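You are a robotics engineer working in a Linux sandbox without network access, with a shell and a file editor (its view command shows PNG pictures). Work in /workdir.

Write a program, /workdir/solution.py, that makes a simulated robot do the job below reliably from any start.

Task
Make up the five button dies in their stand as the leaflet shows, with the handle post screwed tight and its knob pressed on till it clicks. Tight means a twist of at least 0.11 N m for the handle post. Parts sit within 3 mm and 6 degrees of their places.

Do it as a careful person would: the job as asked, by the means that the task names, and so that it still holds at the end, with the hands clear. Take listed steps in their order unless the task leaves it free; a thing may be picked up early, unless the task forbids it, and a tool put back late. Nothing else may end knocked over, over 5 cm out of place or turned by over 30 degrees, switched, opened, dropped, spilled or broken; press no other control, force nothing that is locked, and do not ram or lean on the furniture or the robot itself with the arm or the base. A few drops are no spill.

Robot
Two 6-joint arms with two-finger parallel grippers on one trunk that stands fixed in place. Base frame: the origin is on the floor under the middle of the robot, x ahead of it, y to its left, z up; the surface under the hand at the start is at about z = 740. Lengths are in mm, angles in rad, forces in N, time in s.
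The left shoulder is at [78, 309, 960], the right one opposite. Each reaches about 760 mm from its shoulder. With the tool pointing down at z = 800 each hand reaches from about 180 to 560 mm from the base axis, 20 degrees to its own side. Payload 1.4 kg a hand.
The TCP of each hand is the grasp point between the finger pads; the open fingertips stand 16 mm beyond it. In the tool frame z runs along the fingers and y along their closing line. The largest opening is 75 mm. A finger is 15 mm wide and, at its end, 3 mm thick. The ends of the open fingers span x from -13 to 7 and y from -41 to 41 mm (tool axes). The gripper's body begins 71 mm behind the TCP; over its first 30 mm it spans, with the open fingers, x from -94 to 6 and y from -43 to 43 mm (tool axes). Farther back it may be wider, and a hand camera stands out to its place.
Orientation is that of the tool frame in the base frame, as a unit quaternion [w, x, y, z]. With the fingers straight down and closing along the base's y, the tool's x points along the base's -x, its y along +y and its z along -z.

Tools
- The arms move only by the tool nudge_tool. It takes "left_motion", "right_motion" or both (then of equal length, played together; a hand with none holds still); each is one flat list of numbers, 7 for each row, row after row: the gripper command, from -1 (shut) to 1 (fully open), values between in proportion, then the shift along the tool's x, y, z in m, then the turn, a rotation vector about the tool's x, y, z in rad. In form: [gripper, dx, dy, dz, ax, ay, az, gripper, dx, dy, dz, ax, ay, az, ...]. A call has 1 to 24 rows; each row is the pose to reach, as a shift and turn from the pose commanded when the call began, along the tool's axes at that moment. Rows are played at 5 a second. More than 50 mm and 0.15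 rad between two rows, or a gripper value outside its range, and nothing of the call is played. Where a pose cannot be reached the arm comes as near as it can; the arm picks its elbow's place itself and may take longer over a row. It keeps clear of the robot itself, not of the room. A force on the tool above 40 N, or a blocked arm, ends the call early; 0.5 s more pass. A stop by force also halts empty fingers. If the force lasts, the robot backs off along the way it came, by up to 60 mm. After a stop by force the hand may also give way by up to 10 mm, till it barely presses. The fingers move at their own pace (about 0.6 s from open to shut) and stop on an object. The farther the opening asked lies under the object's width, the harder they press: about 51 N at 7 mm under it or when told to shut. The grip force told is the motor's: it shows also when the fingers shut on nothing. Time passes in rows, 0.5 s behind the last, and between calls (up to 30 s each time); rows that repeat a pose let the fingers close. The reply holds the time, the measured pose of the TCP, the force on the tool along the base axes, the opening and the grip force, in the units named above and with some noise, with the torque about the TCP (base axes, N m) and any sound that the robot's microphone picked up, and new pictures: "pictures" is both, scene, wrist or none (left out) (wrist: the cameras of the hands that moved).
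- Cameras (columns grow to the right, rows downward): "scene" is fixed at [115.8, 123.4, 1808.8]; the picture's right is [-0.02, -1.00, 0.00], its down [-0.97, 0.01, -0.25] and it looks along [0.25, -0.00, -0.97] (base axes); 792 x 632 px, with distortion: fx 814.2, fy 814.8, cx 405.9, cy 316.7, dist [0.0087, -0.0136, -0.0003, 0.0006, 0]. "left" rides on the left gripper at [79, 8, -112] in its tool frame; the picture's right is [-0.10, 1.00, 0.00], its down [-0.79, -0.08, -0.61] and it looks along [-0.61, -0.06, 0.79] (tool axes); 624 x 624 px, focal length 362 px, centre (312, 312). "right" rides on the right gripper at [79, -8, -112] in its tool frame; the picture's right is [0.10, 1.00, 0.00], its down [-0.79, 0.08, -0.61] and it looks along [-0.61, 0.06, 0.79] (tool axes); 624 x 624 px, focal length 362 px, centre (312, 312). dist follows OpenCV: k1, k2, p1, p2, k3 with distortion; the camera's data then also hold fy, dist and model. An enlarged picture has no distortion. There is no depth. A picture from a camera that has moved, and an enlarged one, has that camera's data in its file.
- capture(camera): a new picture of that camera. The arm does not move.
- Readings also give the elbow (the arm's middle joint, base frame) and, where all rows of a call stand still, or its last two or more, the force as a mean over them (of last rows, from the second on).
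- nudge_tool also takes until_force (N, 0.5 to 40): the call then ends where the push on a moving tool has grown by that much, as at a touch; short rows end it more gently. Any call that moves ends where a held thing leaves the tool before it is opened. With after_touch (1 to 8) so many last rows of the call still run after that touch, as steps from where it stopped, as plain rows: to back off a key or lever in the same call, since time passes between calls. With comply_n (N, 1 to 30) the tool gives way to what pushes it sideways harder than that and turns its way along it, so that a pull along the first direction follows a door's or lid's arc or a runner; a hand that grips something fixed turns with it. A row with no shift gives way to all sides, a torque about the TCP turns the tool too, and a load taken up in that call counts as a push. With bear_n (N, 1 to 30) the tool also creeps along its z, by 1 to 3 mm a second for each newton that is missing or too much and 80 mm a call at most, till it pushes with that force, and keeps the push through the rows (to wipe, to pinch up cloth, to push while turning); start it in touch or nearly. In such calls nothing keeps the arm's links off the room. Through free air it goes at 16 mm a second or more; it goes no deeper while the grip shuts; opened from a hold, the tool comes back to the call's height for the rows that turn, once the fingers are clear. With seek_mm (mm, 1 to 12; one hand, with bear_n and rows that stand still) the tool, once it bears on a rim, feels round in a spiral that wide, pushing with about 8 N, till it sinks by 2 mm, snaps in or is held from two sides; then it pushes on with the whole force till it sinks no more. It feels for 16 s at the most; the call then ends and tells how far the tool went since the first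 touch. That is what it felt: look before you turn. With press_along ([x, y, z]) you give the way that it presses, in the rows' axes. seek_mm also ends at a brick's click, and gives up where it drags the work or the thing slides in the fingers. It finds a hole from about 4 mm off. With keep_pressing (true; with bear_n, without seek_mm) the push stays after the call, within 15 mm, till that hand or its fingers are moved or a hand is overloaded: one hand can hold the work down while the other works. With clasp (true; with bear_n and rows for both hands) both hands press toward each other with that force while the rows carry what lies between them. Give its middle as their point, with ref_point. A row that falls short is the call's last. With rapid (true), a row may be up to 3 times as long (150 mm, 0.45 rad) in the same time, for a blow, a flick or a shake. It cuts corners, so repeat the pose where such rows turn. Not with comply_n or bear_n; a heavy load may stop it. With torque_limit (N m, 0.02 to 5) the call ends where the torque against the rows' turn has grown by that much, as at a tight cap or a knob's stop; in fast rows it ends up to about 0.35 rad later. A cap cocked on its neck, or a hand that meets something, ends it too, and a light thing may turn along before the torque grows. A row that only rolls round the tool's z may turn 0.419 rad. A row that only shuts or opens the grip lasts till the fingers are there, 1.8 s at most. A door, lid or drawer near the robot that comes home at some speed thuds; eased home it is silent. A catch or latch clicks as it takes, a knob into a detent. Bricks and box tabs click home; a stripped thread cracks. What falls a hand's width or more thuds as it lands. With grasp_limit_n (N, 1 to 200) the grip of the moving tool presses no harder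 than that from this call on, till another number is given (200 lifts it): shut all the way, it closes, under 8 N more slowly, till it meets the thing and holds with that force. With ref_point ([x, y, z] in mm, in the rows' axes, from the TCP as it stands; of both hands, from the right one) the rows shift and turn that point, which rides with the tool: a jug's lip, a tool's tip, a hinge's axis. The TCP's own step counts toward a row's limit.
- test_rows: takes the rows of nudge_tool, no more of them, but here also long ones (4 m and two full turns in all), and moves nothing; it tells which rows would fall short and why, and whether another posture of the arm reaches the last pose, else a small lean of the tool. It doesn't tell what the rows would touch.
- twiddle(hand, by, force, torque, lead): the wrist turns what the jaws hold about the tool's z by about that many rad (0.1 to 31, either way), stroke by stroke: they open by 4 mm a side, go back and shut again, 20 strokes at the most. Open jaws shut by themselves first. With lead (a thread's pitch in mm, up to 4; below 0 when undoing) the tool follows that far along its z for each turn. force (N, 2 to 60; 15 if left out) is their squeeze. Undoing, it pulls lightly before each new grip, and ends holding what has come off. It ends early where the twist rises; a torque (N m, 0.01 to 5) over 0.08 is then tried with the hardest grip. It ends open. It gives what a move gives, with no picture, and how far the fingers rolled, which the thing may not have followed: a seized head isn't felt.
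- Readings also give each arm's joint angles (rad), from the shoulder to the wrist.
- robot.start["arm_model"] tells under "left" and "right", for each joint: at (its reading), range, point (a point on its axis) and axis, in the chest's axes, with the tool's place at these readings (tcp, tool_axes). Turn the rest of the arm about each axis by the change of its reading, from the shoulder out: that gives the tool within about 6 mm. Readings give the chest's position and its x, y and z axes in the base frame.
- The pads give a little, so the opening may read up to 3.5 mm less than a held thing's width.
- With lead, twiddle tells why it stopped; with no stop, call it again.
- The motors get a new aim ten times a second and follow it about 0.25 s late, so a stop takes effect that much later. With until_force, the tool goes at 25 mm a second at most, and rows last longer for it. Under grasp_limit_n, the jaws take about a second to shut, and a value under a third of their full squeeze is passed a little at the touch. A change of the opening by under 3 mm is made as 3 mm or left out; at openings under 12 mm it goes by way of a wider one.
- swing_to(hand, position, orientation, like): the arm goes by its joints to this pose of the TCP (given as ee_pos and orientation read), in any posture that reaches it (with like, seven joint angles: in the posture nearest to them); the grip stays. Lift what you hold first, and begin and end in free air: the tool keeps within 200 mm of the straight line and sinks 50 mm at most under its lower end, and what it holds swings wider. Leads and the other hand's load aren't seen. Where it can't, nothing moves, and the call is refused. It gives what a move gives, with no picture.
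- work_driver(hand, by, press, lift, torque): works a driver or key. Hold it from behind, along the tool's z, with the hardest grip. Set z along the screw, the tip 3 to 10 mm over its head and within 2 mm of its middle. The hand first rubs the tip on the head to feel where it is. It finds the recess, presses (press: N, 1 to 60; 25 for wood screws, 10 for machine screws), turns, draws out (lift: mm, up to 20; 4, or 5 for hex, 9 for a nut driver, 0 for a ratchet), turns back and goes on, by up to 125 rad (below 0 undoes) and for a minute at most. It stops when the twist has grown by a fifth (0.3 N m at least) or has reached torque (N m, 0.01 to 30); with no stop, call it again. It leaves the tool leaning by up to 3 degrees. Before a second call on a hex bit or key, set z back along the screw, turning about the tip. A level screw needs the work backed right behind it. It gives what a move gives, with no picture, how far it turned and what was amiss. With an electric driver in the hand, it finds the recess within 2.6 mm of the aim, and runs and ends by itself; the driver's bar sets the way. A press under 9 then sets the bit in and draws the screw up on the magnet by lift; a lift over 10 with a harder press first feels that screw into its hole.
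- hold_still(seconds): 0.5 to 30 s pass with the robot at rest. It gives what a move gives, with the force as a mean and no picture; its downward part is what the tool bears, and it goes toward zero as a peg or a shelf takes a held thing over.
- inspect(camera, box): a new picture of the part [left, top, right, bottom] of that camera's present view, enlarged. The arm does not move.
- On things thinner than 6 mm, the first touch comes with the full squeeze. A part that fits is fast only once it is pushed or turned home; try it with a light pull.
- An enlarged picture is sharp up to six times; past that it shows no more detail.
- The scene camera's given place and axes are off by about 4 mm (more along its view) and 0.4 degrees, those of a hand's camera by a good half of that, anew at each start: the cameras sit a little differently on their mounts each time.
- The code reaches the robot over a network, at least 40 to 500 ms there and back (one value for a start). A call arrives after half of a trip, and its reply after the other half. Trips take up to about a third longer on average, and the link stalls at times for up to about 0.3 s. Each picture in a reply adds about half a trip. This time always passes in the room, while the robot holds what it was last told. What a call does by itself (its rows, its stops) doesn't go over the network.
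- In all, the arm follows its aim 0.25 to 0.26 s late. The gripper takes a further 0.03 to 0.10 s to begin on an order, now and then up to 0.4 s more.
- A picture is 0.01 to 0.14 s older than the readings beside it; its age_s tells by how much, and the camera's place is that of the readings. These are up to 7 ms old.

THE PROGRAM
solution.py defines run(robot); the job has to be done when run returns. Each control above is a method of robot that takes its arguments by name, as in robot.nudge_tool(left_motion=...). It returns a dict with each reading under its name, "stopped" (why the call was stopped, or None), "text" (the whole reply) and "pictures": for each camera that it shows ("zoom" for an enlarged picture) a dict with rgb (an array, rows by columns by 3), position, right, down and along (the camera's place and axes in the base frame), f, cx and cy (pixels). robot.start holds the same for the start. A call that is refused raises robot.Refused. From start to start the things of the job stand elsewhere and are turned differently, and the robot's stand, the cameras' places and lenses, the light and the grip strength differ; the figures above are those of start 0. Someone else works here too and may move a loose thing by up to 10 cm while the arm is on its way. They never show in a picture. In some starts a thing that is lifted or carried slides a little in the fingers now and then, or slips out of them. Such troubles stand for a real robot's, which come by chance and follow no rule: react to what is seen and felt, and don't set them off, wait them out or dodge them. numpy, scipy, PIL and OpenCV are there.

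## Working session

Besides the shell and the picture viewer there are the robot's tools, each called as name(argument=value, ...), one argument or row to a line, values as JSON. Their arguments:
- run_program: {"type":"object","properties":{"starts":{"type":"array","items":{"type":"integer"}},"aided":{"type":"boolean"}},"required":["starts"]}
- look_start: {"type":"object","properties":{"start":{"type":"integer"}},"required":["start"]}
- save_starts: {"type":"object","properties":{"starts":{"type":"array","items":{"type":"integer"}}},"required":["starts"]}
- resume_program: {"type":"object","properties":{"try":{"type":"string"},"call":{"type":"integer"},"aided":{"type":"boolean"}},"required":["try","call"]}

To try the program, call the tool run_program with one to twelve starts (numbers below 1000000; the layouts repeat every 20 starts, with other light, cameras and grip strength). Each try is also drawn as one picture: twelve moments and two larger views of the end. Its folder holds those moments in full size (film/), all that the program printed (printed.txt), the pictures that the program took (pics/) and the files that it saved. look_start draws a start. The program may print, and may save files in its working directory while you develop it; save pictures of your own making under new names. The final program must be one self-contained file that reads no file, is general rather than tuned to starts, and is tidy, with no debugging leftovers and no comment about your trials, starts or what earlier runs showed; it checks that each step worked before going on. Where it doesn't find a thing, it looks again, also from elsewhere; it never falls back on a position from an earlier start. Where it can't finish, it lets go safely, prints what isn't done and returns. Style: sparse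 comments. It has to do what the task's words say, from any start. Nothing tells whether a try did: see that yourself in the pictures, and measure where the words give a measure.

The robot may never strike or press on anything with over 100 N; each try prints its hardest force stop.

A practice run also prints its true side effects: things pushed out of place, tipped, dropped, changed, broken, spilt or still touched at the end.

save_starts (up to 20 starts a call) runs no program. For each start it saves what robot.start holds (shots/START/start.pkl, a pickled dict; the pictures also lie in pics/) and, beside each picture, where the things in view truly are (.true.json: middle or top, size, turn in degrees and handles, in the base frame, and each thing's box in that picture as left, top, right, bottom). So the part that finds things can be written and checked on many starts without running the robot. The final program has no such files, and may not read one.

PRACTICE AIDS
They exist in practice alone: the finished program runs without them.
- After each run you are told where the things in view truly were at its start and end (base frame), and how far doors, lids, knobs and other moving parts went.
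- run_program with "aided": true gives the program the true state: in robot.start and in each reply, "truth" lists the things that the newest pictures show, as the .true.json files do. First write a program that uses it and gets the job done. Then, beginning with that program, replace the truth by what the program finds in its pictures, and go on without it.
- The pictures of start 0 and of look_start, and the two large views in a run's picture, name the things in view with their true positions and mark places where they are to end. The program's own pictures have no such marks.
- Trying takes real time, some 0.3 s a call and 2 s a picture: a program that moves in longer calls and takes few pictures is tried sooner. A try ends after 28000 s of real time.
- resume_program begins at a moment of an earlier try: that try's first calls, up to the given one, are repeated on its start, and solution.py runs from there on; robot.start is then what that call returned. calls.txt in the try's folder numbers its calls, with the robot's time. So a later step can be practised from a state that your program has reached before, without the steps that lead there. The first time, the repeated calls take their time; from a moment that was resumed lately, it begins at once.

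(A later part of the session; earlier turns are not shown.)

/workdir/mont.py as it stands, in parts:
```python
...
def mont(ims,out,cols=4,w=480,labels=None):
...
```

View /workdir/runs/032_start200/film.png

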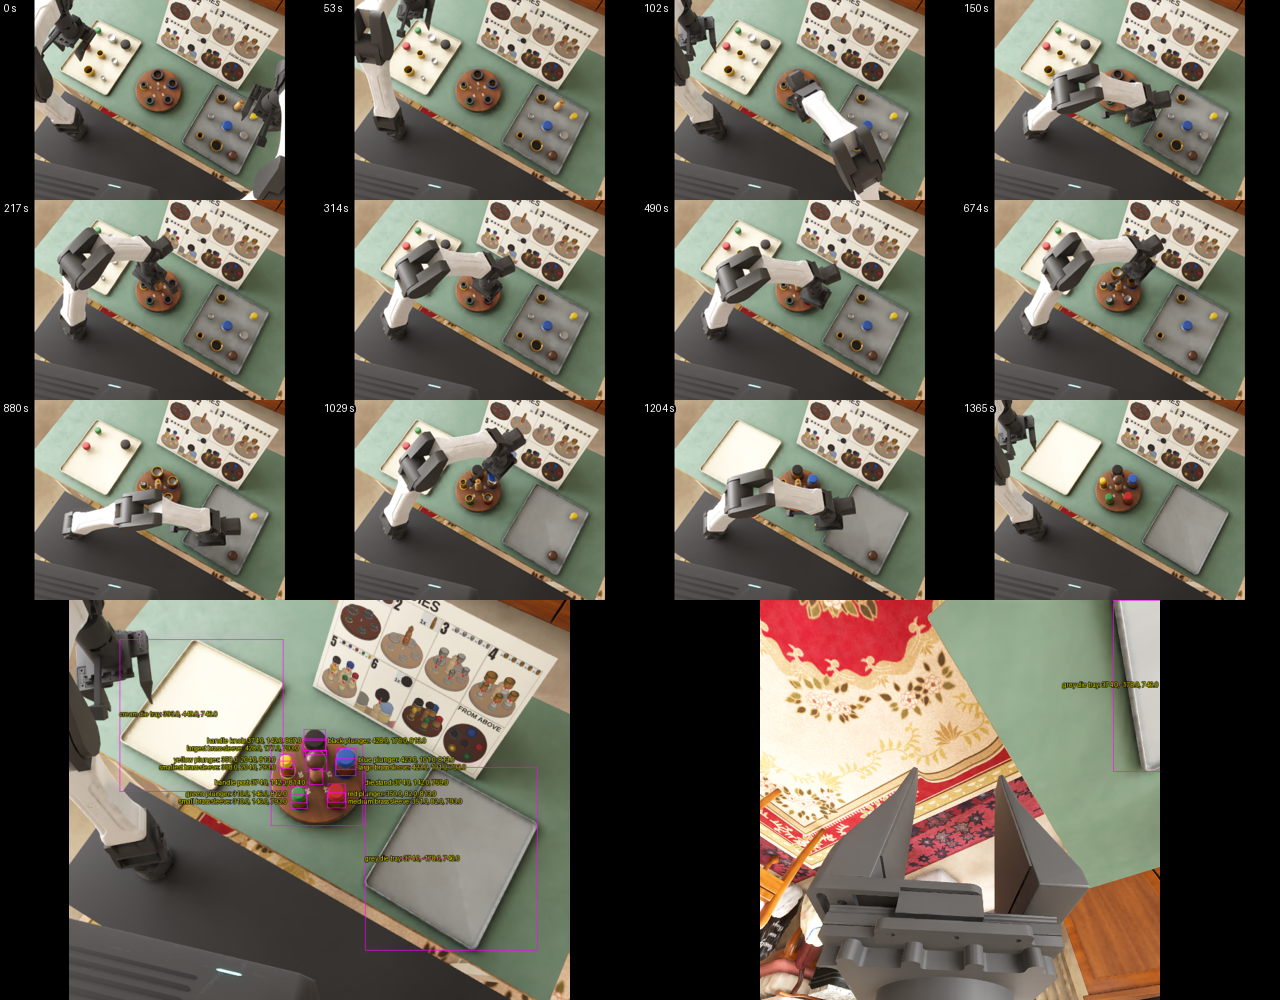

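run_program(
  starts=[210,211,212,213,214,215,216,217,218,219],
)

```text
start 210: the program ran to its end; ended at 1655 s after 680 calls; force stops 0; side effects: none; picture: runs/033_start210/film.png
truly, at the start (base frame, mm): die stand middle [429.0, 112.0, 759.0], turned 80.0 degrees; smallest anvil middle [316.0, 382.0, 758.0], turned -91.0 degrees; smallest brass sleeve middle [290.0, -104.0, 759.0], turned -82.0 degrees; yellow plunger middle [492.0, -225.0, 762.0], turned -82.0 degrees; small anvil middle [381.0, -91.0, 758.0], turned -82.0 degrees; small brass sleeve middle [410.0, 454.0, 759.0], turned -91.0 degrees; green plunger middle [503.0, 525.0, 762.0], turned -91.0 degrees; medium anvil middle [408.0, 380.0, 758.0], turned -91.0 degrees; medium brass sleeve middle [472.0, -79.0, 759.0], turned -82.0 degrees; red plunger middle [411.0, 528.0, 762.0], turned -91.0 degrees; large anvil middle [401.0, -238.0, 758.0], turned -82.0 degrees; large brass sleeve middle [318.0, 456.0, 759.0], turned -91.0 degrees; blue plunger middle [391.0, -165.0, 762.0], turned -82.0 degrees; largest anvil middle [501.0, 451.0, 758.0], turned -91.0 degrees; largest brass sleeve middle [300.0, -177.0, 759.0], turned -82.0 degrees; black plunger middle [500.0, 377.0, 762.0], turned -91.0 degrees
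truly, at the end (base frame, mm): die stand middle [429.0, 112.0, 759.0], turned 80.0 degrees; smallest brass sleeve middle [473.0, 66.0, 793.0], turned -37.0 degrees; yellow plunger middle [473.0, 66.0, 813.0], turned -53.0 degrees; small brass sleeve middle [486.0, 140.0, 793.0], turned -106.0 degrees; green plunger middle [486.0, 139.0, 813.0], turned -122.0 degrees; medium brass sleeve middle [419.0, 174.0, 793.0], turned 9.0 degrees; red plunger middle [419.0, 174.0, 813.0], turned -121.0 degrees; large brass sleeve middle [366.0, 122.0, 793.0], turned -136.0 degrees; blue plunger middle [367.0, 123.0, 813.0], turned -22.0 degrees; largest brass sleeve middle [399.0, 55.0, 793.0], turned -67.0 degrees; black plunger middle [399.0, 54.0, 813.0], turned 178.0 degrees; handle post middle [429.0, 112.0, 814.0], turned 8.0 degrees; handle knob middle [429.0, 112.0, 867.0], turned -17.0 degrees; cream die tray middle [412.0, 451.0, 746.0], turned -90.0 degrees; grey die tray middle [391.0, -165.0, 746.0], turned -82.0 degrees
the red anvil slipped out of the fingers
The dies are made up.

start 211: the program ran to its end; ended at 1422 s after 579 calls; force stops 0; side effects: none; picture: runs/033_start211/film.png
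truly, at the start (base frame, mm): die stand middle [400.0, 178.0, 759.0], turned -6.0 degrees; smallest anvil middle [293.0, 398.0, 758.0], turned -89.0 degrees; smallest brass sleeve middle [302.0, -65.0, 759.0], turned -91.0 degrees; yellow plunger middle [485.0, -215.0, 762.0], turned -91.0 degrees; small anvil middle [394.0, -66.0, 758.0], turned -91.0 degrees; small brass sleeve middle [383.0, 473.0, 759.0], turned -89.0 degrees; green plunger middle [474.0, 549.0, 762.0], turned -89.0 degrees; medium anvil middle [385.0, 399.0, 758.0], turned -89.0 degrees; medium brass sleeve middle [486.0, -67.0, 759.0], turned -91.0 degrees; red plunger middle [382.0, 547.0, 762.0], turned -89.0 degrees; large anvil middle [393.0, -214.0, 758.0], turned -91.0 degrees; large brass sleeve middle [292.0, 472.0, 759.0], turned -89.0 degrees; blue plunger middle [394.0, -140.0, 762.0], turned -91.0 degrees; largest anvil middle [475.0, 475.0, 758.0], turned -89.0 degrees; largest brass sleeve middle [302.0, -139.0, 759.0], turned -91.0 degrees; black plunger middle [477.0, 401.0, 762.0], turned -89.0 degrees
truly, at the end (base frame, mm): die stand middle [400.0, 178.0, 759.0], turned -6.0 degrees; smallest brass sleeve middle [356.0, 130.0, 793.0], turned -65.0 degrees; yellow plunger middle [357.0, 130.0, 812.0], turned -45.0 degrees; small brass sleeve middle [431.0, 122.0, 793.0], turned -146.0 degrees; green plunger middle [431.0, 122.0, 813.0], turned -152.0 degrees; medium brass sleeve middle [462.0, 191.0, 793.0], turned -16.0 degrees; red plunger middle [461.0, 190.0, 813.0], turned -149.0 degrees; large brass sleeve middle [406.0, 241.0, 793.0], turned -104.0 degrees; blue plunger middle [406.0, 241.0, 813.0], turned -15.0 degrees; largest brass sleeve middle [341.0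, 204.0, 793.0], turned -45.0 degrees; black plunger middle [341.0, 204.0, 813.0], turned -134.0 degrees; handle post middle [400.0, 178.0, 814.0], turned -30.0 degrees; handle knob middle [400.0, 178.0, 867.0], turned -29.0 degrees; cream die tray middle [384.0, 473.0, 746.0], turned -89.0 degrees; grey die tray middle [394.0, -140.0, 746.0], turned -91.0 degrees
the red anvil slipped out of the fingers
The dies are made up.

start 212: the program ran to its end; ended at 1446 s after 585 calls; force stops 0; side effects: none; picture: runs/033_start212/film.png
truly, at the start (base frame, mm): die stand middle [462.0, 67.0, 759.0], turned 82.0 degrees; smallest anvil middle [351.0, 293.0, 758.0], turned -90.0 degrees; smallest brass sleeve middle [360.0, -186.0, 759.0], turned -89.0 degrees; yellow plunger middle [547.0, -330.0, 762.0], turned -89.0 degrees; small anvil middle [452.0, -184.0, 758.0], turned -89.0 degrees; small brass sleeve middle [443.0, 367.0, 759.0], turned -90.0 degrees; green plunger middle [534.0, 441.0, 762.0], turned -90.0 degrees; medium anvil middle [443.0, 293.0, 758.0], turned -90.0 degrees; medium brass sleeve middle [544.0, -182.0, 759.0], turned -89.0 degrees; red plunger middle [442.0, 441.0, 762.0], turned -90.0 degrees; large anvil middle [455.0, -332.0, 758.0], turned -89.0 degrees; large brass sleeve middle [351.0, 367.0, 759.0], turned -90.0 degrees; blue plunger middle [454.0, -258.0, 762.0], turned -89.0 degrees; largest anvil middle [535.0, 367.0, 758.0], turned -90.0 degrees; largest brass sleeve middle [362.0, -260.0, 759.0], turned -89.0 degrees; black plunger middle [535.0, 293.0, 762.0], turned -90.0 degrees
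truly, at the end (base frame, mm): die stand middle [462.0, 67.0, 759.0], turned 82.0 degrees; smallest brass sleeve middle [507.0, 23.0, 793.0], turned -59.0 degrees; yellow plunger middle [507.0, 23.0, 813.0], turned -44.0 degrees; small brass sleeve middle [518.0, 97.0, 793.0], turned -165.0 degrees; green plunger middle [518.0, 97.0, 812.0], turned -105.0 degrees; medium brass sleeve middle [450.0, 130.0, 793.0], turned -29.0 degrees; red plunger middle [450.0, 130.0, 813.0], turned -104.0 degrees; large brass sleeve middle [399.0, 76.0, 793.0], turned -121.0 degrees; blue plunger middle [399.0, 76.0, 813.0], turned -73.0 degrees; largest brass sleeve middle [434.0, 10.0, 793.0], turned -29.0 degrees; black plunger middle [434.0, 9.0, 812.0], turned -165.0 degrees; handle post middle [462.0, 67.0, 814.0], turned 31.0 degrees; handle knob middle [462.0, 67.0, 867.0], turned -43.0 degrees; cream die tray middle [443.0, 367.0, 746.0], turned -90.0 degrees; grey die tray middle [454.0, -258.0, 746.0], turned -89.0 degrees
The dies are made up.

start 213: the program ran to its end; ended at 1456 s after 560 calls; force stops 0; side effects: none; picture: runs/033_start213/film.png
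truly, at the start (base frame, mm): die stand middle [419.0, 72.0, 759.0], turned -18.0 degrees; smallest anvil middle [367.0, 356.0, 758.0], turned -83.0 degrees; smallest brass sleeve middle [366.0, -155.0, 759.0], turned -95.0 degrees; yellow plunger middle [538.0, -317.0, 762.0], turned -95.0 degrees; small anvil middle [458.0, -162.0, 758.0], turned -95.0 degrees; small brass sleeve middle [449.0, 441.0, 759.0], turned -83.0 degrees; green plunger middle [532.0, 525.0, 762.0], turned -83.0 degrees; medium anvil middle [458.0, 367.0, 758.0], turned -83.0 degrees; medium brass sleeve middle [550.0, -170.0, 759.0], turned -95.0 degrees; large anvil middle [446.0, -310.0, 758.0], turned -95.0 degrees; large brass sleeve middle [358.0, 429.0, 759.0], turned -83.0 degrees; blue plunger middle [452.0, -236.0, 762.0], turned -95.0 degrees; largest anvil middle [540.0, 452.0, 758.0], turned -83.0 degrees; largest brass sleeve middle [360.0, -229.0, 759.0], turned -95.0 degrees; black plunger middle [549.0, 378.0, 762.0], turned -83.0 degrees; handle post middle [544.0, -243.0, 794.0], turned -95.0 degrees
truly, at the end (base frame, mm): die stand middle [419.0, 72.0, 759.0], turned -18.0 degrees; smallest brass sleeve middle [368.0, 34.0, 793.0], turned -20.0 degrees; yellow plunger middle [368.0, 34.0, 813.0], turned -65.0 degrees; small brass sleeve middle [439.0, 11.0, 793.0], turned -142.0 degrees; green plunger middle [439.0, 12.0, 813.0], turned -159.0 degrees; medium brass sleeve middle [482.0, 72.0, 793.0], turned -48.0 degrees; red plunger middle [482.0, 71.0, 813.0], turned -143.0 degrees; large brass sleeve middle [438.0, 132.0, 793.0], turned -143.0 degrees; blue plunger middle [438.0, 132.0, 813.0], turned -36.0 degrees; largest brass sleeve middle [368.0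, 109.0, 793.0], turned -50.0 degrees; black plunger middle [367.0, 109.0, 813.0], turned -129.0 degrees; handle post middle [419.0, 72.0, 814.0], turned -64.0 degrees; handle knob middle [419.0, 72.0, 867.0], turned -49.0 degrees; cream die tray middle [449.0, 441.0, 746.0], turned -83.0 degrees; grey die tray middle [452.0, -236.0, 746.0], turned -95.0 degrees
The dies are made up.

start 214: the program ran to its end; ended at 1456 s after 583 calls; force stops 0; side effects: none; picture: runs/033_start214/film.png
truly, at the start (base frame, mm): die stand middle [474.0, 79.0, 759.0], turned -131.0 degrees; smallest anvil middle [401.0, 289.0, 758.0], turned -89.0 degrees; smallest brass sleeve middle [389.0, -130.0, 759.0], turned -90.0 degrees; yellow plunger middle [574.0, -276.0, 762.0], turned -90.0 degrees; small anvil middle [481.0, -129.0, 758.0], turned -90.0 degrees; small brass sleeve middle [492.0, 365.0, 759.0], turned -89.0 degrees; green plunger middle [582.0, 441.0, 762.0], turned -89.0 degrees; medium anvil middle [493.0, 291.0, 758.0], turned -89.0 degrees; medium brass sleeve middle [573.0, -128.0, 759.0], turned -90.0 degrees; red plunger middle [490.0, 439.0, 762.0], turned -89.0 degrees; large anvil middle [482.0, -277.0, 758.0], turned -90.0 degrees; large brass sleeve middle [400.0, 363.0, 759.0], turned -89.0 degrees; blue plunger middle [482.0, -203.0, 762.0], turned -90.0 degrees; largest anvil middle [584.0, 367.0, 758.0], turned -89.0 degrees; largest brass sleeve middle [390.0, -204.0, 759.0], turned -90.0 degrees; black plunger middle [585.0, 293.0, 762.0], turned -89.0 degrees
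truly, at the end (base frame, mm): die stand middle [474.0, 79.0, 759.0], turned -131.0 degrees; smallest brass sleeve middle [459.0, 140.0, 793.0], turned -45.0 degrees; yellow plunger middle [459.0, 140.0, 812.0], turned 0.0 degrees; small brass sleeve middle [411.0, 84.0, 793.0], turned -179.0 degrees; green plunger middle [411.0, 84.0, 813.0], turned -133.0 degrees; medium brass sleeve middle [449.0, 20.0, 793.0], turned -44.0 degrees; red plunger middle [450.0, 20.0, 813.0], turned -119.0 degrees; large brass sleeve middle [522.0, 37.0, 793.0], turned -135.0 degrees; blue plunger middle [522.0, 37.0, 813.0], turned -59.0 degrees; largest brass sleeve middle [528.0, 112.0, 793.0], turned 16.0 degrees; black plunger middle [528.0, 112.0, 813.0], turned -89.0 degrees; handle post middle [474.0, 79.0, 814.0], turned -60.0 degrees; handle knob middle [474.0, 79.0, 867.0], turned -29.0 degrees; cream die tray middle [492.0, 365.0, 746.0], turned -89.0 degrees; grey die tray middle [482.0, -203.0, 746.0], turned -90.0 degrees
the red anvil slipped out of the fingers
The dies are made up.

start 215: the program ran to its end; ended at 1386 s after 535 calls; force stops 0; side effects: none; picture: runs/033_start215/film.png
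truly, at the start (base frame, mm): die stand middle [283.0, 197.0, 759.0], turned 68.0 degrees; smallest anvil middle [211.0, 449.0, 758.0], turned -81.0 degrees; smallest brass sleeve middle [217.0, -59.0, 759.0], turned -92.0 degrees; yellow plunger middle [395.0, -214.0, 762.0], turned -92.0 degrees; small anvil middle [309.0, -63.0, 758.0], turned -92.0 degrees; small brass sleeve middle [290.0, 537.0, 759.0], turned -81.0 degrees; green plunger middle [369.0, 625.0, 762.0], turned -81.0 degrees; medium anvil middle [302.0, 464.0, 758.0], turned -81.0 degrees; medium brass sleeve middle [400.0, -66.0, 759.0], turned -92.0 degrees; red plunger middle [278.0, 610.0, 762.0], turned -81.0 degrees; large anvil middle [303.0, -211.0, 758.0], turned -92.0 degrees; large brass sleeve middle [199.0, 522.0, 759.0], turned -81.0 degrees; blue plunger middle [306.0, -137.0, 762.0], turned -92.0 degrees; largest anvil middle [381.0, 552.0, 758.0], turned -81.0 degrees; largest brass sleeve middle [214.0, -133.0, 759.0], turned -92.0 degrees; black plunger middle [392.0, 479.0, 762.0], turned -81.0 degrees
truly, at the end (base frame, mm): die stand middle [283.0, 197.0, 759.0], turned 68.0 degrees; smallest brass sleeve middle [316.0, 142.0, 793.0], turned -76.0 degrees; yellow plunger middle [316.0, 142.0, 812.0], turned -62.0 degrees; small brass sleeve middle [345.0, 212.0, 793.0], turned -154.0 degrees; green plunger middle [345.0, 212.0, 813.0], turned -141.0 degrees; medium brass sleeve middle [287.0, 260.0, 793.0], turned 13.0 degrees; red plunger middle [287.0, 260.0, 813.0], turned -171.0 degrees; large brass sleeve middle [224.0, 220.0, 793.0], turned -52.0 degrees; blue plunger middle [223.0, 220.0, 813.0], turned -138.0 degrees; largest brass sleeve middle [242.0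, 147.0, 793.0], turned -153.0 degrees; black plunger middle [241.0, 147.0, 813.0], turned -141.0 degrees; handle post middle [283.0, 197.0, 814.0], turned -16.0 degrees; handle knob middle [283.0, 197.0, 867.0], turned -46.0 degrees; cream die tray middle [290.0, 537.0, 746.0], turned -81.0 degrees; grey die tray middle [306.0, -137.0, 746.0], turned -92.0 degrees; leaflet middle [581.0, 185.0, 873.0], turned -90.0 degrees
The dies are made up.

start 216: the program ran to its end; ended at 1340 s after 561 calls; force stops 0; side effects: none; picture: runs/033_start216/film.png
truly, at the start (base frame, mm): die stand middle [453.0, 36.0, 759.0], turned 170.0 degrees; smallest anvil middle [353.0, 219.0, 758.0], turned -88.0 degrees; smallest brass sleeve middle [361.0, -187.0, 759.0], turned -95.0 degrees; yellow plunger middle [533.0, -349.0, 762.0], turned -95.0 degrees; small anvil middle [453.0, -194.0, 758.0], turned -95.0 degrees; small brass sleeve middle [442.0, 296.0, 759.0], turned -88.0 degrees; green plunger middle [532.0, 373.0, 762.0], turned -88.0 degrees; medium anvil middle [445.0, 222.0, 758.0], turned -88.0 degrees; medium brass sleeve middle [545.0, -201.0, 759.0], turned -95.0 degrees; red plunger middle [440.0, 370.0, 762.0], turned -88.0 degrees; large anvil middle [441.0, -341.0, 758.0], turned -95.0 degrees; large brass sleeve middle [351.0, 293.0, 759.0], turned -88.0 degrees; blue plunger middle [447.0, -268.0, 762.0], turned -95.0 degrees; largest anvil middle [534.0, 299.0, 758.0], turned -88.0 degrees; largest brass sleeve middle [355.0, -260.0, 759.0], turned -95.0 degrees; black plunger middle [537.0, 225.0, 762.0], turned -88.0 degrees
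truly, at the end (base frame, mm): die stand middle [453.0, 37.0, 759.0], turned 170.0 degrees; smallest brass sleeve middle [499.0, 82.0, 793.0], turned -80.0 degrees; yellow plunger middle [499.0, 82.0, 813.0], turned -49.0 degrees; small brass sleeve middle [424.0, 94.0, 793.0], turned -69.0 degrees; green plunger middle [425.0, 94.0, 813.0], turned -148.0 degrees; medium brass sleeve middle [389.0, 28.0, 793.0], turned -94.0 degrees; red plunger middle [389.0, 28.0, 813.0], turned -178.0 degrees; large brass sleeve middle [441.0, -25.0, 793.0], turned -163.0 degrees; blue plunger middle [441.0, -25.0, 813.0], turned -19.0 degrees; largest brass sleeve middle [509.0, 6.0, 793.0], turned -4.0 degrees; black plunger middle [508.0, 6.0, 813.0], turned -120.0 degrees; handle post middle [453.0, 37.0, 814.0], turned 40.0 degrees; handle knob middle [453.0, 37.0, 867.0], turned -26.0 degrees; cream die tray middle [443.0, 296.0, 746.0], turned -88.0 degrees; grey die tray middle [447.0, -268.0, 746.0], turned -94.0 degrees
The dies are made up.

start 217: the program ran to its end; ended at 1185 s after 482 calls; force stops 0; side effects: none; picture: runs/033_start217/film.png
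truly, at the start (base frame, mm): die stand middle [354.0, 43.0, 759.0], turned -12.0 degrees; smallest anvil middle [230.0, 301.0, 758.0], turned -91.0 degrees; smallest brass sleeve middle [230.0, -220.0, 759.0], turned -90.0 degrees; yellow plunger middle [414.0, -368.0, 762.0], turned -90.0 degrees; small anvil middle [322.0, -220.0, 758.0], turned -90.0 degrees; small brass sleeve middle [324.0, 373.0, 759.0], turned -91.0 degrees; green plunger middle [418.0, 444.0, 762.0], turned -91.0 degrees; medium anvil middle [322.0, 299.0, 758.0], turned -91.0 degrees; medium brass sleeve middle [414.0, -220.0, 759.0], turned -90.0 degrees; red plunger middle [326.0, 447.0, 762.0], turned -91.0 degrees; large anvil middle [322.0, -368.0, 758.0], turned -90.0 degrees; large brass sleeve middle [232.0, 375.0, 759.0], turned -91.0 degrees; blue plunger middle [322.0, -294.0, 762.0], turned -90.0 degrees; largest anvil middle [416.0, 370.0, 758.0], turned -91.0 degrees; largest brass sleeve middle [230.0, -294.0, 759.0], turned -90.0 degrees; black plunger middle [414.0, 296.0, 762.0], turned -91.0 degrees
truly, at the end (base frame, mm): die stand middle [354.0, 43.0, 759.0], turned -12.0 degrees; smallest brass sleeve middle [306.0, 0.0, 793.0], turned -60.0 degrees; yellow plunger middle [307.0, 0.0, 813.0], turned -31.0 degrees; small brass sleeve middle [379.0, -16.0, 793.0], turned -166.0 degrees; green plunger middle [379.0, -17.0, 813.0], turned -150.0 degrees; medium brass sleeve middle [417.0, 49.0, 793.0], turned -75.0 degrees; red plunger middle [417.0, 49.0, 813.0], turned -153.0 degrees; large brass sleeve middle [367.0, 105.0, 793.0], turned -90.0 degrees; blue plunger middle [367.0, 104.0, 813.0], turned -75.0 degrees; largest brass sleeve middle [298.0, 74.0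, 793.0], turned 15.0 degrees; black plunger middle [298.0, 74.0, 813.0], turned -121.0 degrees; handle post middle [354.0, 43.0, 814.0], turned -105.0 degrees; handle knob middle [354.0, 43.0, 867.0], turned -106.0 degrees; cream die tray middle [324.0, 373.0, 746.0], turned -91.0 degrees; grey die tray middle [322.0, -294.0, 746.0], turned -90.0 degrees
The dies are made up.

start 218: the program ran to its end; ended at 1274 s after 502 calls; force stops 0; side effects: none; picture: runs/033_start218/film.png
truly, at the start (base frame, mm): die stand middle [296.0, 193.0, 759.0], turned -97.0 degrees; smallest anvil middle [270.0, 389.0, 758.0], turned -85.0 degrees; smallest brass sleeve middle [260.0, -31.0, 759.0], turned -91.0 degrees; yellow plunger middle [442.0, -182.0, 762.0], turned -91.0 degrees; small anvil middle [352.0, -33.0, 758.0], turned -91.0 degrees; small brass sleeve middle [355.0, 471.0, 759.0], turned -85.0 degrees; green plunger middle [440.0, 553.0, 762.0], turned -85.0 degrees; medium anvil middle [362.0, 397.0, 758.0], turned -85.0 degrees; medium brass sleeve middle [444.0, -34.0, 759.0], turned -91.0 degrees; red plunger middle [348.0, 544.0, 762.0], turned -85.0 degrees; large anvil middle [350.0, -181.0, 758.0], turned -91.0 degrees; large brass sleeve middle [264.0, 462.0, 759.0], turned -85.0 degrees; blue plunger middle [351.0, -107.0, 762.0], turned -91.0 degrees; largest anvil middle [447.0, 479.0, 758.0], turned -85.0 degrees; largest brass sleeve middle [259.0, -105.0, 759.0], turned -91.0 degrees; black plunger middle [454.0, 405.0, 762.0], turned -85.0 degrees
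truly, at the end (base frame, mm): die stand middle [296.0, 193.0, 759.0], turned -97.0 degrees; smallest brass sleeve middle [249.0, 236.0, 793.0], turned 15.0 degrees; yellow plunger middle [249.0, 236.0, 813.0], turned -31.0 degrees; small brass sleeve middle [239.0, 161.0, 793.0], turned -160.0 degrees; green plunger middle [239.0, 161.0, 813.0], turned -160.0 degrees; medium brass sleeve middle [309.0, 130.0, 793.0], turned -31.0 degrees; red plunger middle [308.0, 130.0, 813.0], turned -175.0 degrees; large brass sleeve middle [360.0, 186.0, 793.0], turned -176.0 degrees; blue plunger middle [360.0, 186.0, 813.0], turned -48.0 degrees; largest brass sleeve middle [322.0, 252.0, 793.0], turned 15.0 degrees; black plunger middle [323.0, 252.0, 813.0], turned -71.0 degrees; handle post middle [296.0, 193.0, 814.0], turned -31.0 degrees; handle knob middle [296.0, 193.0, 867.0], turned -31.0 degrees; cream die tray middle [355.0, 471.0, 746.0], turned -85.0 degrees; grey die tray middle [351.0, -107.0, 746.0], turned -91.0 degrees
The dies are made up.

start 219: the program ran to its end; ended at 1484 s after 594 calls; force stops 0; side effects: none; picture: runs/033_start219/film.png
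truly, at the start (base frame, mm): die stand middle [293.0, 144.0, 759.0], turned -97.0 degrees; smallest anvil middle [242.0, 331.0, 758.0], turned -93.0 degrees; smallest brass sleeve middle [233.0, -125.0, 759.0], turned -87.0 degrees; yellow plunger middle [425.0, -263.0, 762.0], turned -87.0 degrees; small anvil middle [325.0, -120.0, 758.0], turned -87.0 degrees; small brass sleeve middle [337.0, 400.0, 759.0], turned -93.0 degrees; green plunger middle [433.0, 470.0, 762.0], turned -93.0 degrees; medium anvil middle [334.0, 327.0, 758.0], turned -93.0 degrees; medium brass sleeve middle [417.0, -115.0, 759.0], turned -87.0 degrees; red plunger middle [341.0, 474.0, 762.0], turned -93.0 degrees; large anvil middle [333.0, -268.0, 758.0], turned -87.0 degrees; large brass sleeve middle [246.0, 404.0, 759.0], turned -93.0 degrees; blue plunger middle [329.0, -194.0, 762.0], turned -87.0 degrees; largest anvil middle [429.0, 396.0, 758.0], turned -93.0 degrees; largest brass sleeve middle [237.0, -199.0, 759.0], turned -87.0 degrees; black plunger middle [426.0, 323.0, 762.0], turned -93.0 degrees
truly, at the end (base frame, mm): die stand middle [293.0, 144.0, 759.0], turned -97.0 degrees; smallest brass sleeve middle [247.0, 188.0, 793.0], turned -41.0 degrees; yellow plunger middle [247.0, 188.0, 813.0], turned -57.0 degrees; small brass sleeve middle [236.0, 113.0, 793.0], turned -153.0 degrees; green plunger middle [236.0, 113.0, 812.0], turned -168.0 degrees; medium brass sleeve middle [305.0, 81.0, 793.0], turned -87.0 degrees; red plunger middle [304.0, 80.0, 813.0], turned -168.0 degrees; large brass sleeve middle [356.0, 136.0, 793.0], turned 148.0 degrees; blue plunger middle [356.0, 135.0, 813.0], turned -57.0 degrees; largest brass sleeve middle [320.0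, 201.0, 793.0], turned 63.0 degrees; black plunger middle [320.0, 201.0, 813.0], turned -63.0 degrees; handle post middle [293.0, 144.0, 814.0], turned -28.0 degrees; handle knob middle [293.0, 144.0, 867.0], turned -117.0 degrees; cream die tray middle [337.0, 400.0, 746.0], turned -93.0 degrees; grey die tray middle [329.0, -194.0, 746.0], turned -87.0 degrees
The dies are made up.
```

```bash
cd /workdir && md5sum solution.py runs/032_start200/solution.py runs/033_start219/solution.py && python3 - <<'E'
import glob,mont
ds=sorted(glob.glob('/workdir/runs/03[23]_start2*'))
mont.mont([sorted(glob.glob(d+'/film/*.png'))[-1] for d in ds],'/workdir/v/ends.jpg',5,390,[d[-3:] for d in ds])
E
grep -H -v "made up" runs/03[23]_start2*/printed.txt | cut -c6-
```

```text
d31dcd2341e3ba9d8c1cd9f5dfe32467  solution.py
d31dcd2341e3ba9d8c1cd9f5dfe32467  runs/032_start200/solution.py
d31dcd2341e3ba9d8c1cd9f5dfe32467  runs/033_start219/solution.py
032_start200/printed.txt:the yellow sleeve slipped out of the fingers
032_start201/printed.txt:the black sleeve slipped out of the fingers
032_start202/printed.txt:the green plunger is not where it was
033_start210/printed.txt:the red anvil slipped out of the fingers
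033_start211/printed.txt:the red anvil slipped out of the fingers
033_start214/printed.txt:the red anvil slipped out of the fingers
```

View /workdir/v/ends.jpg

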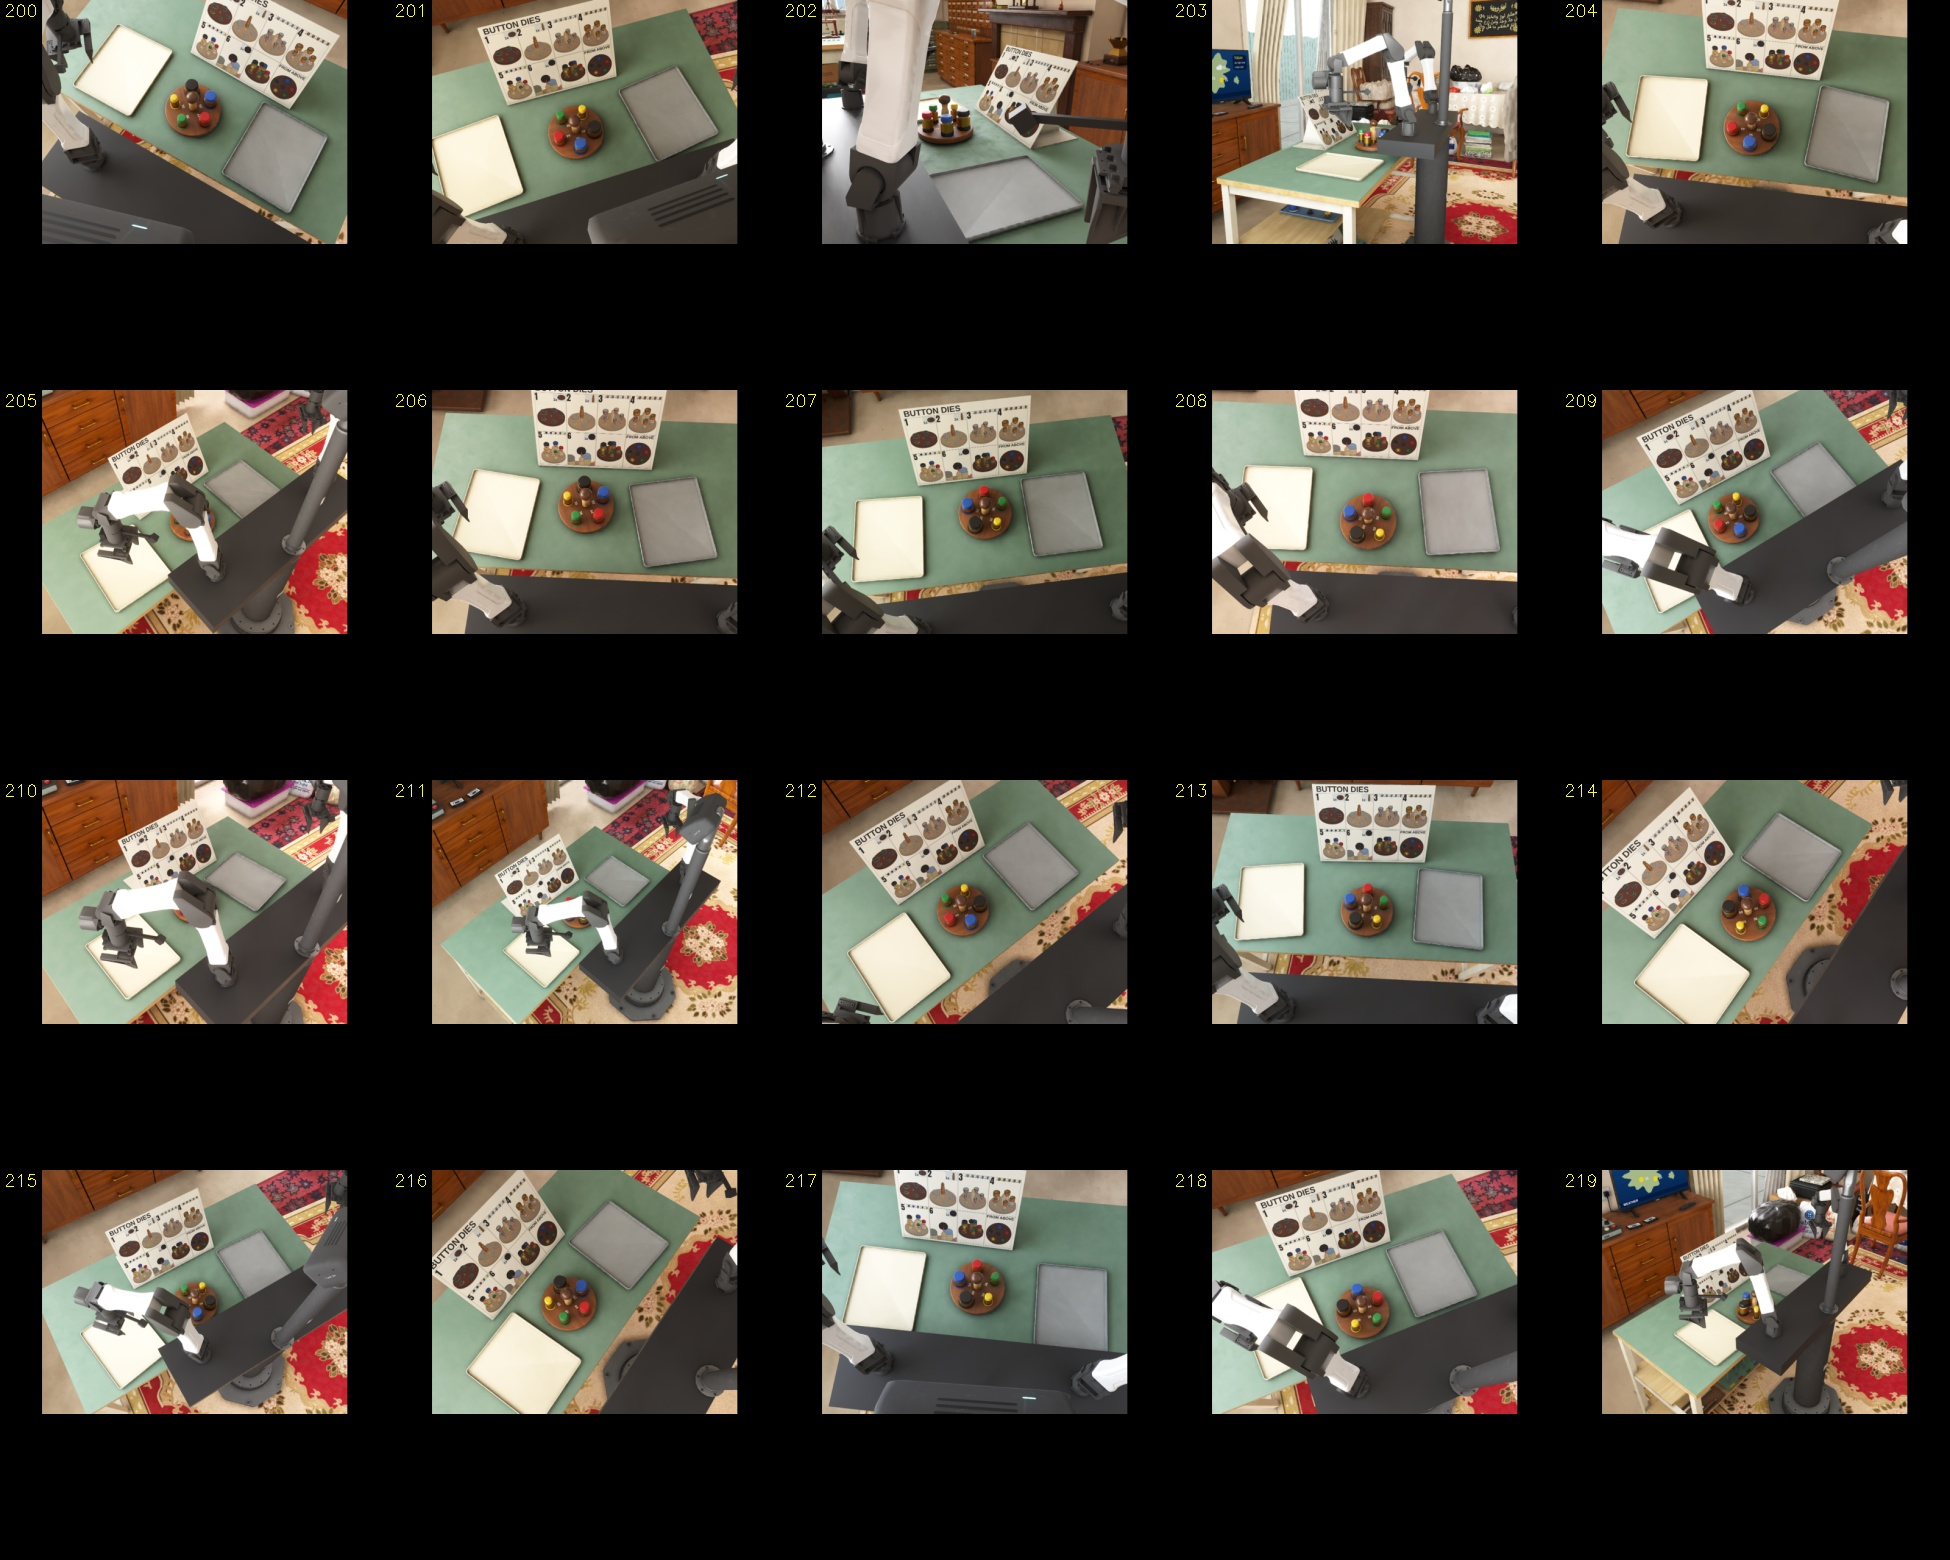

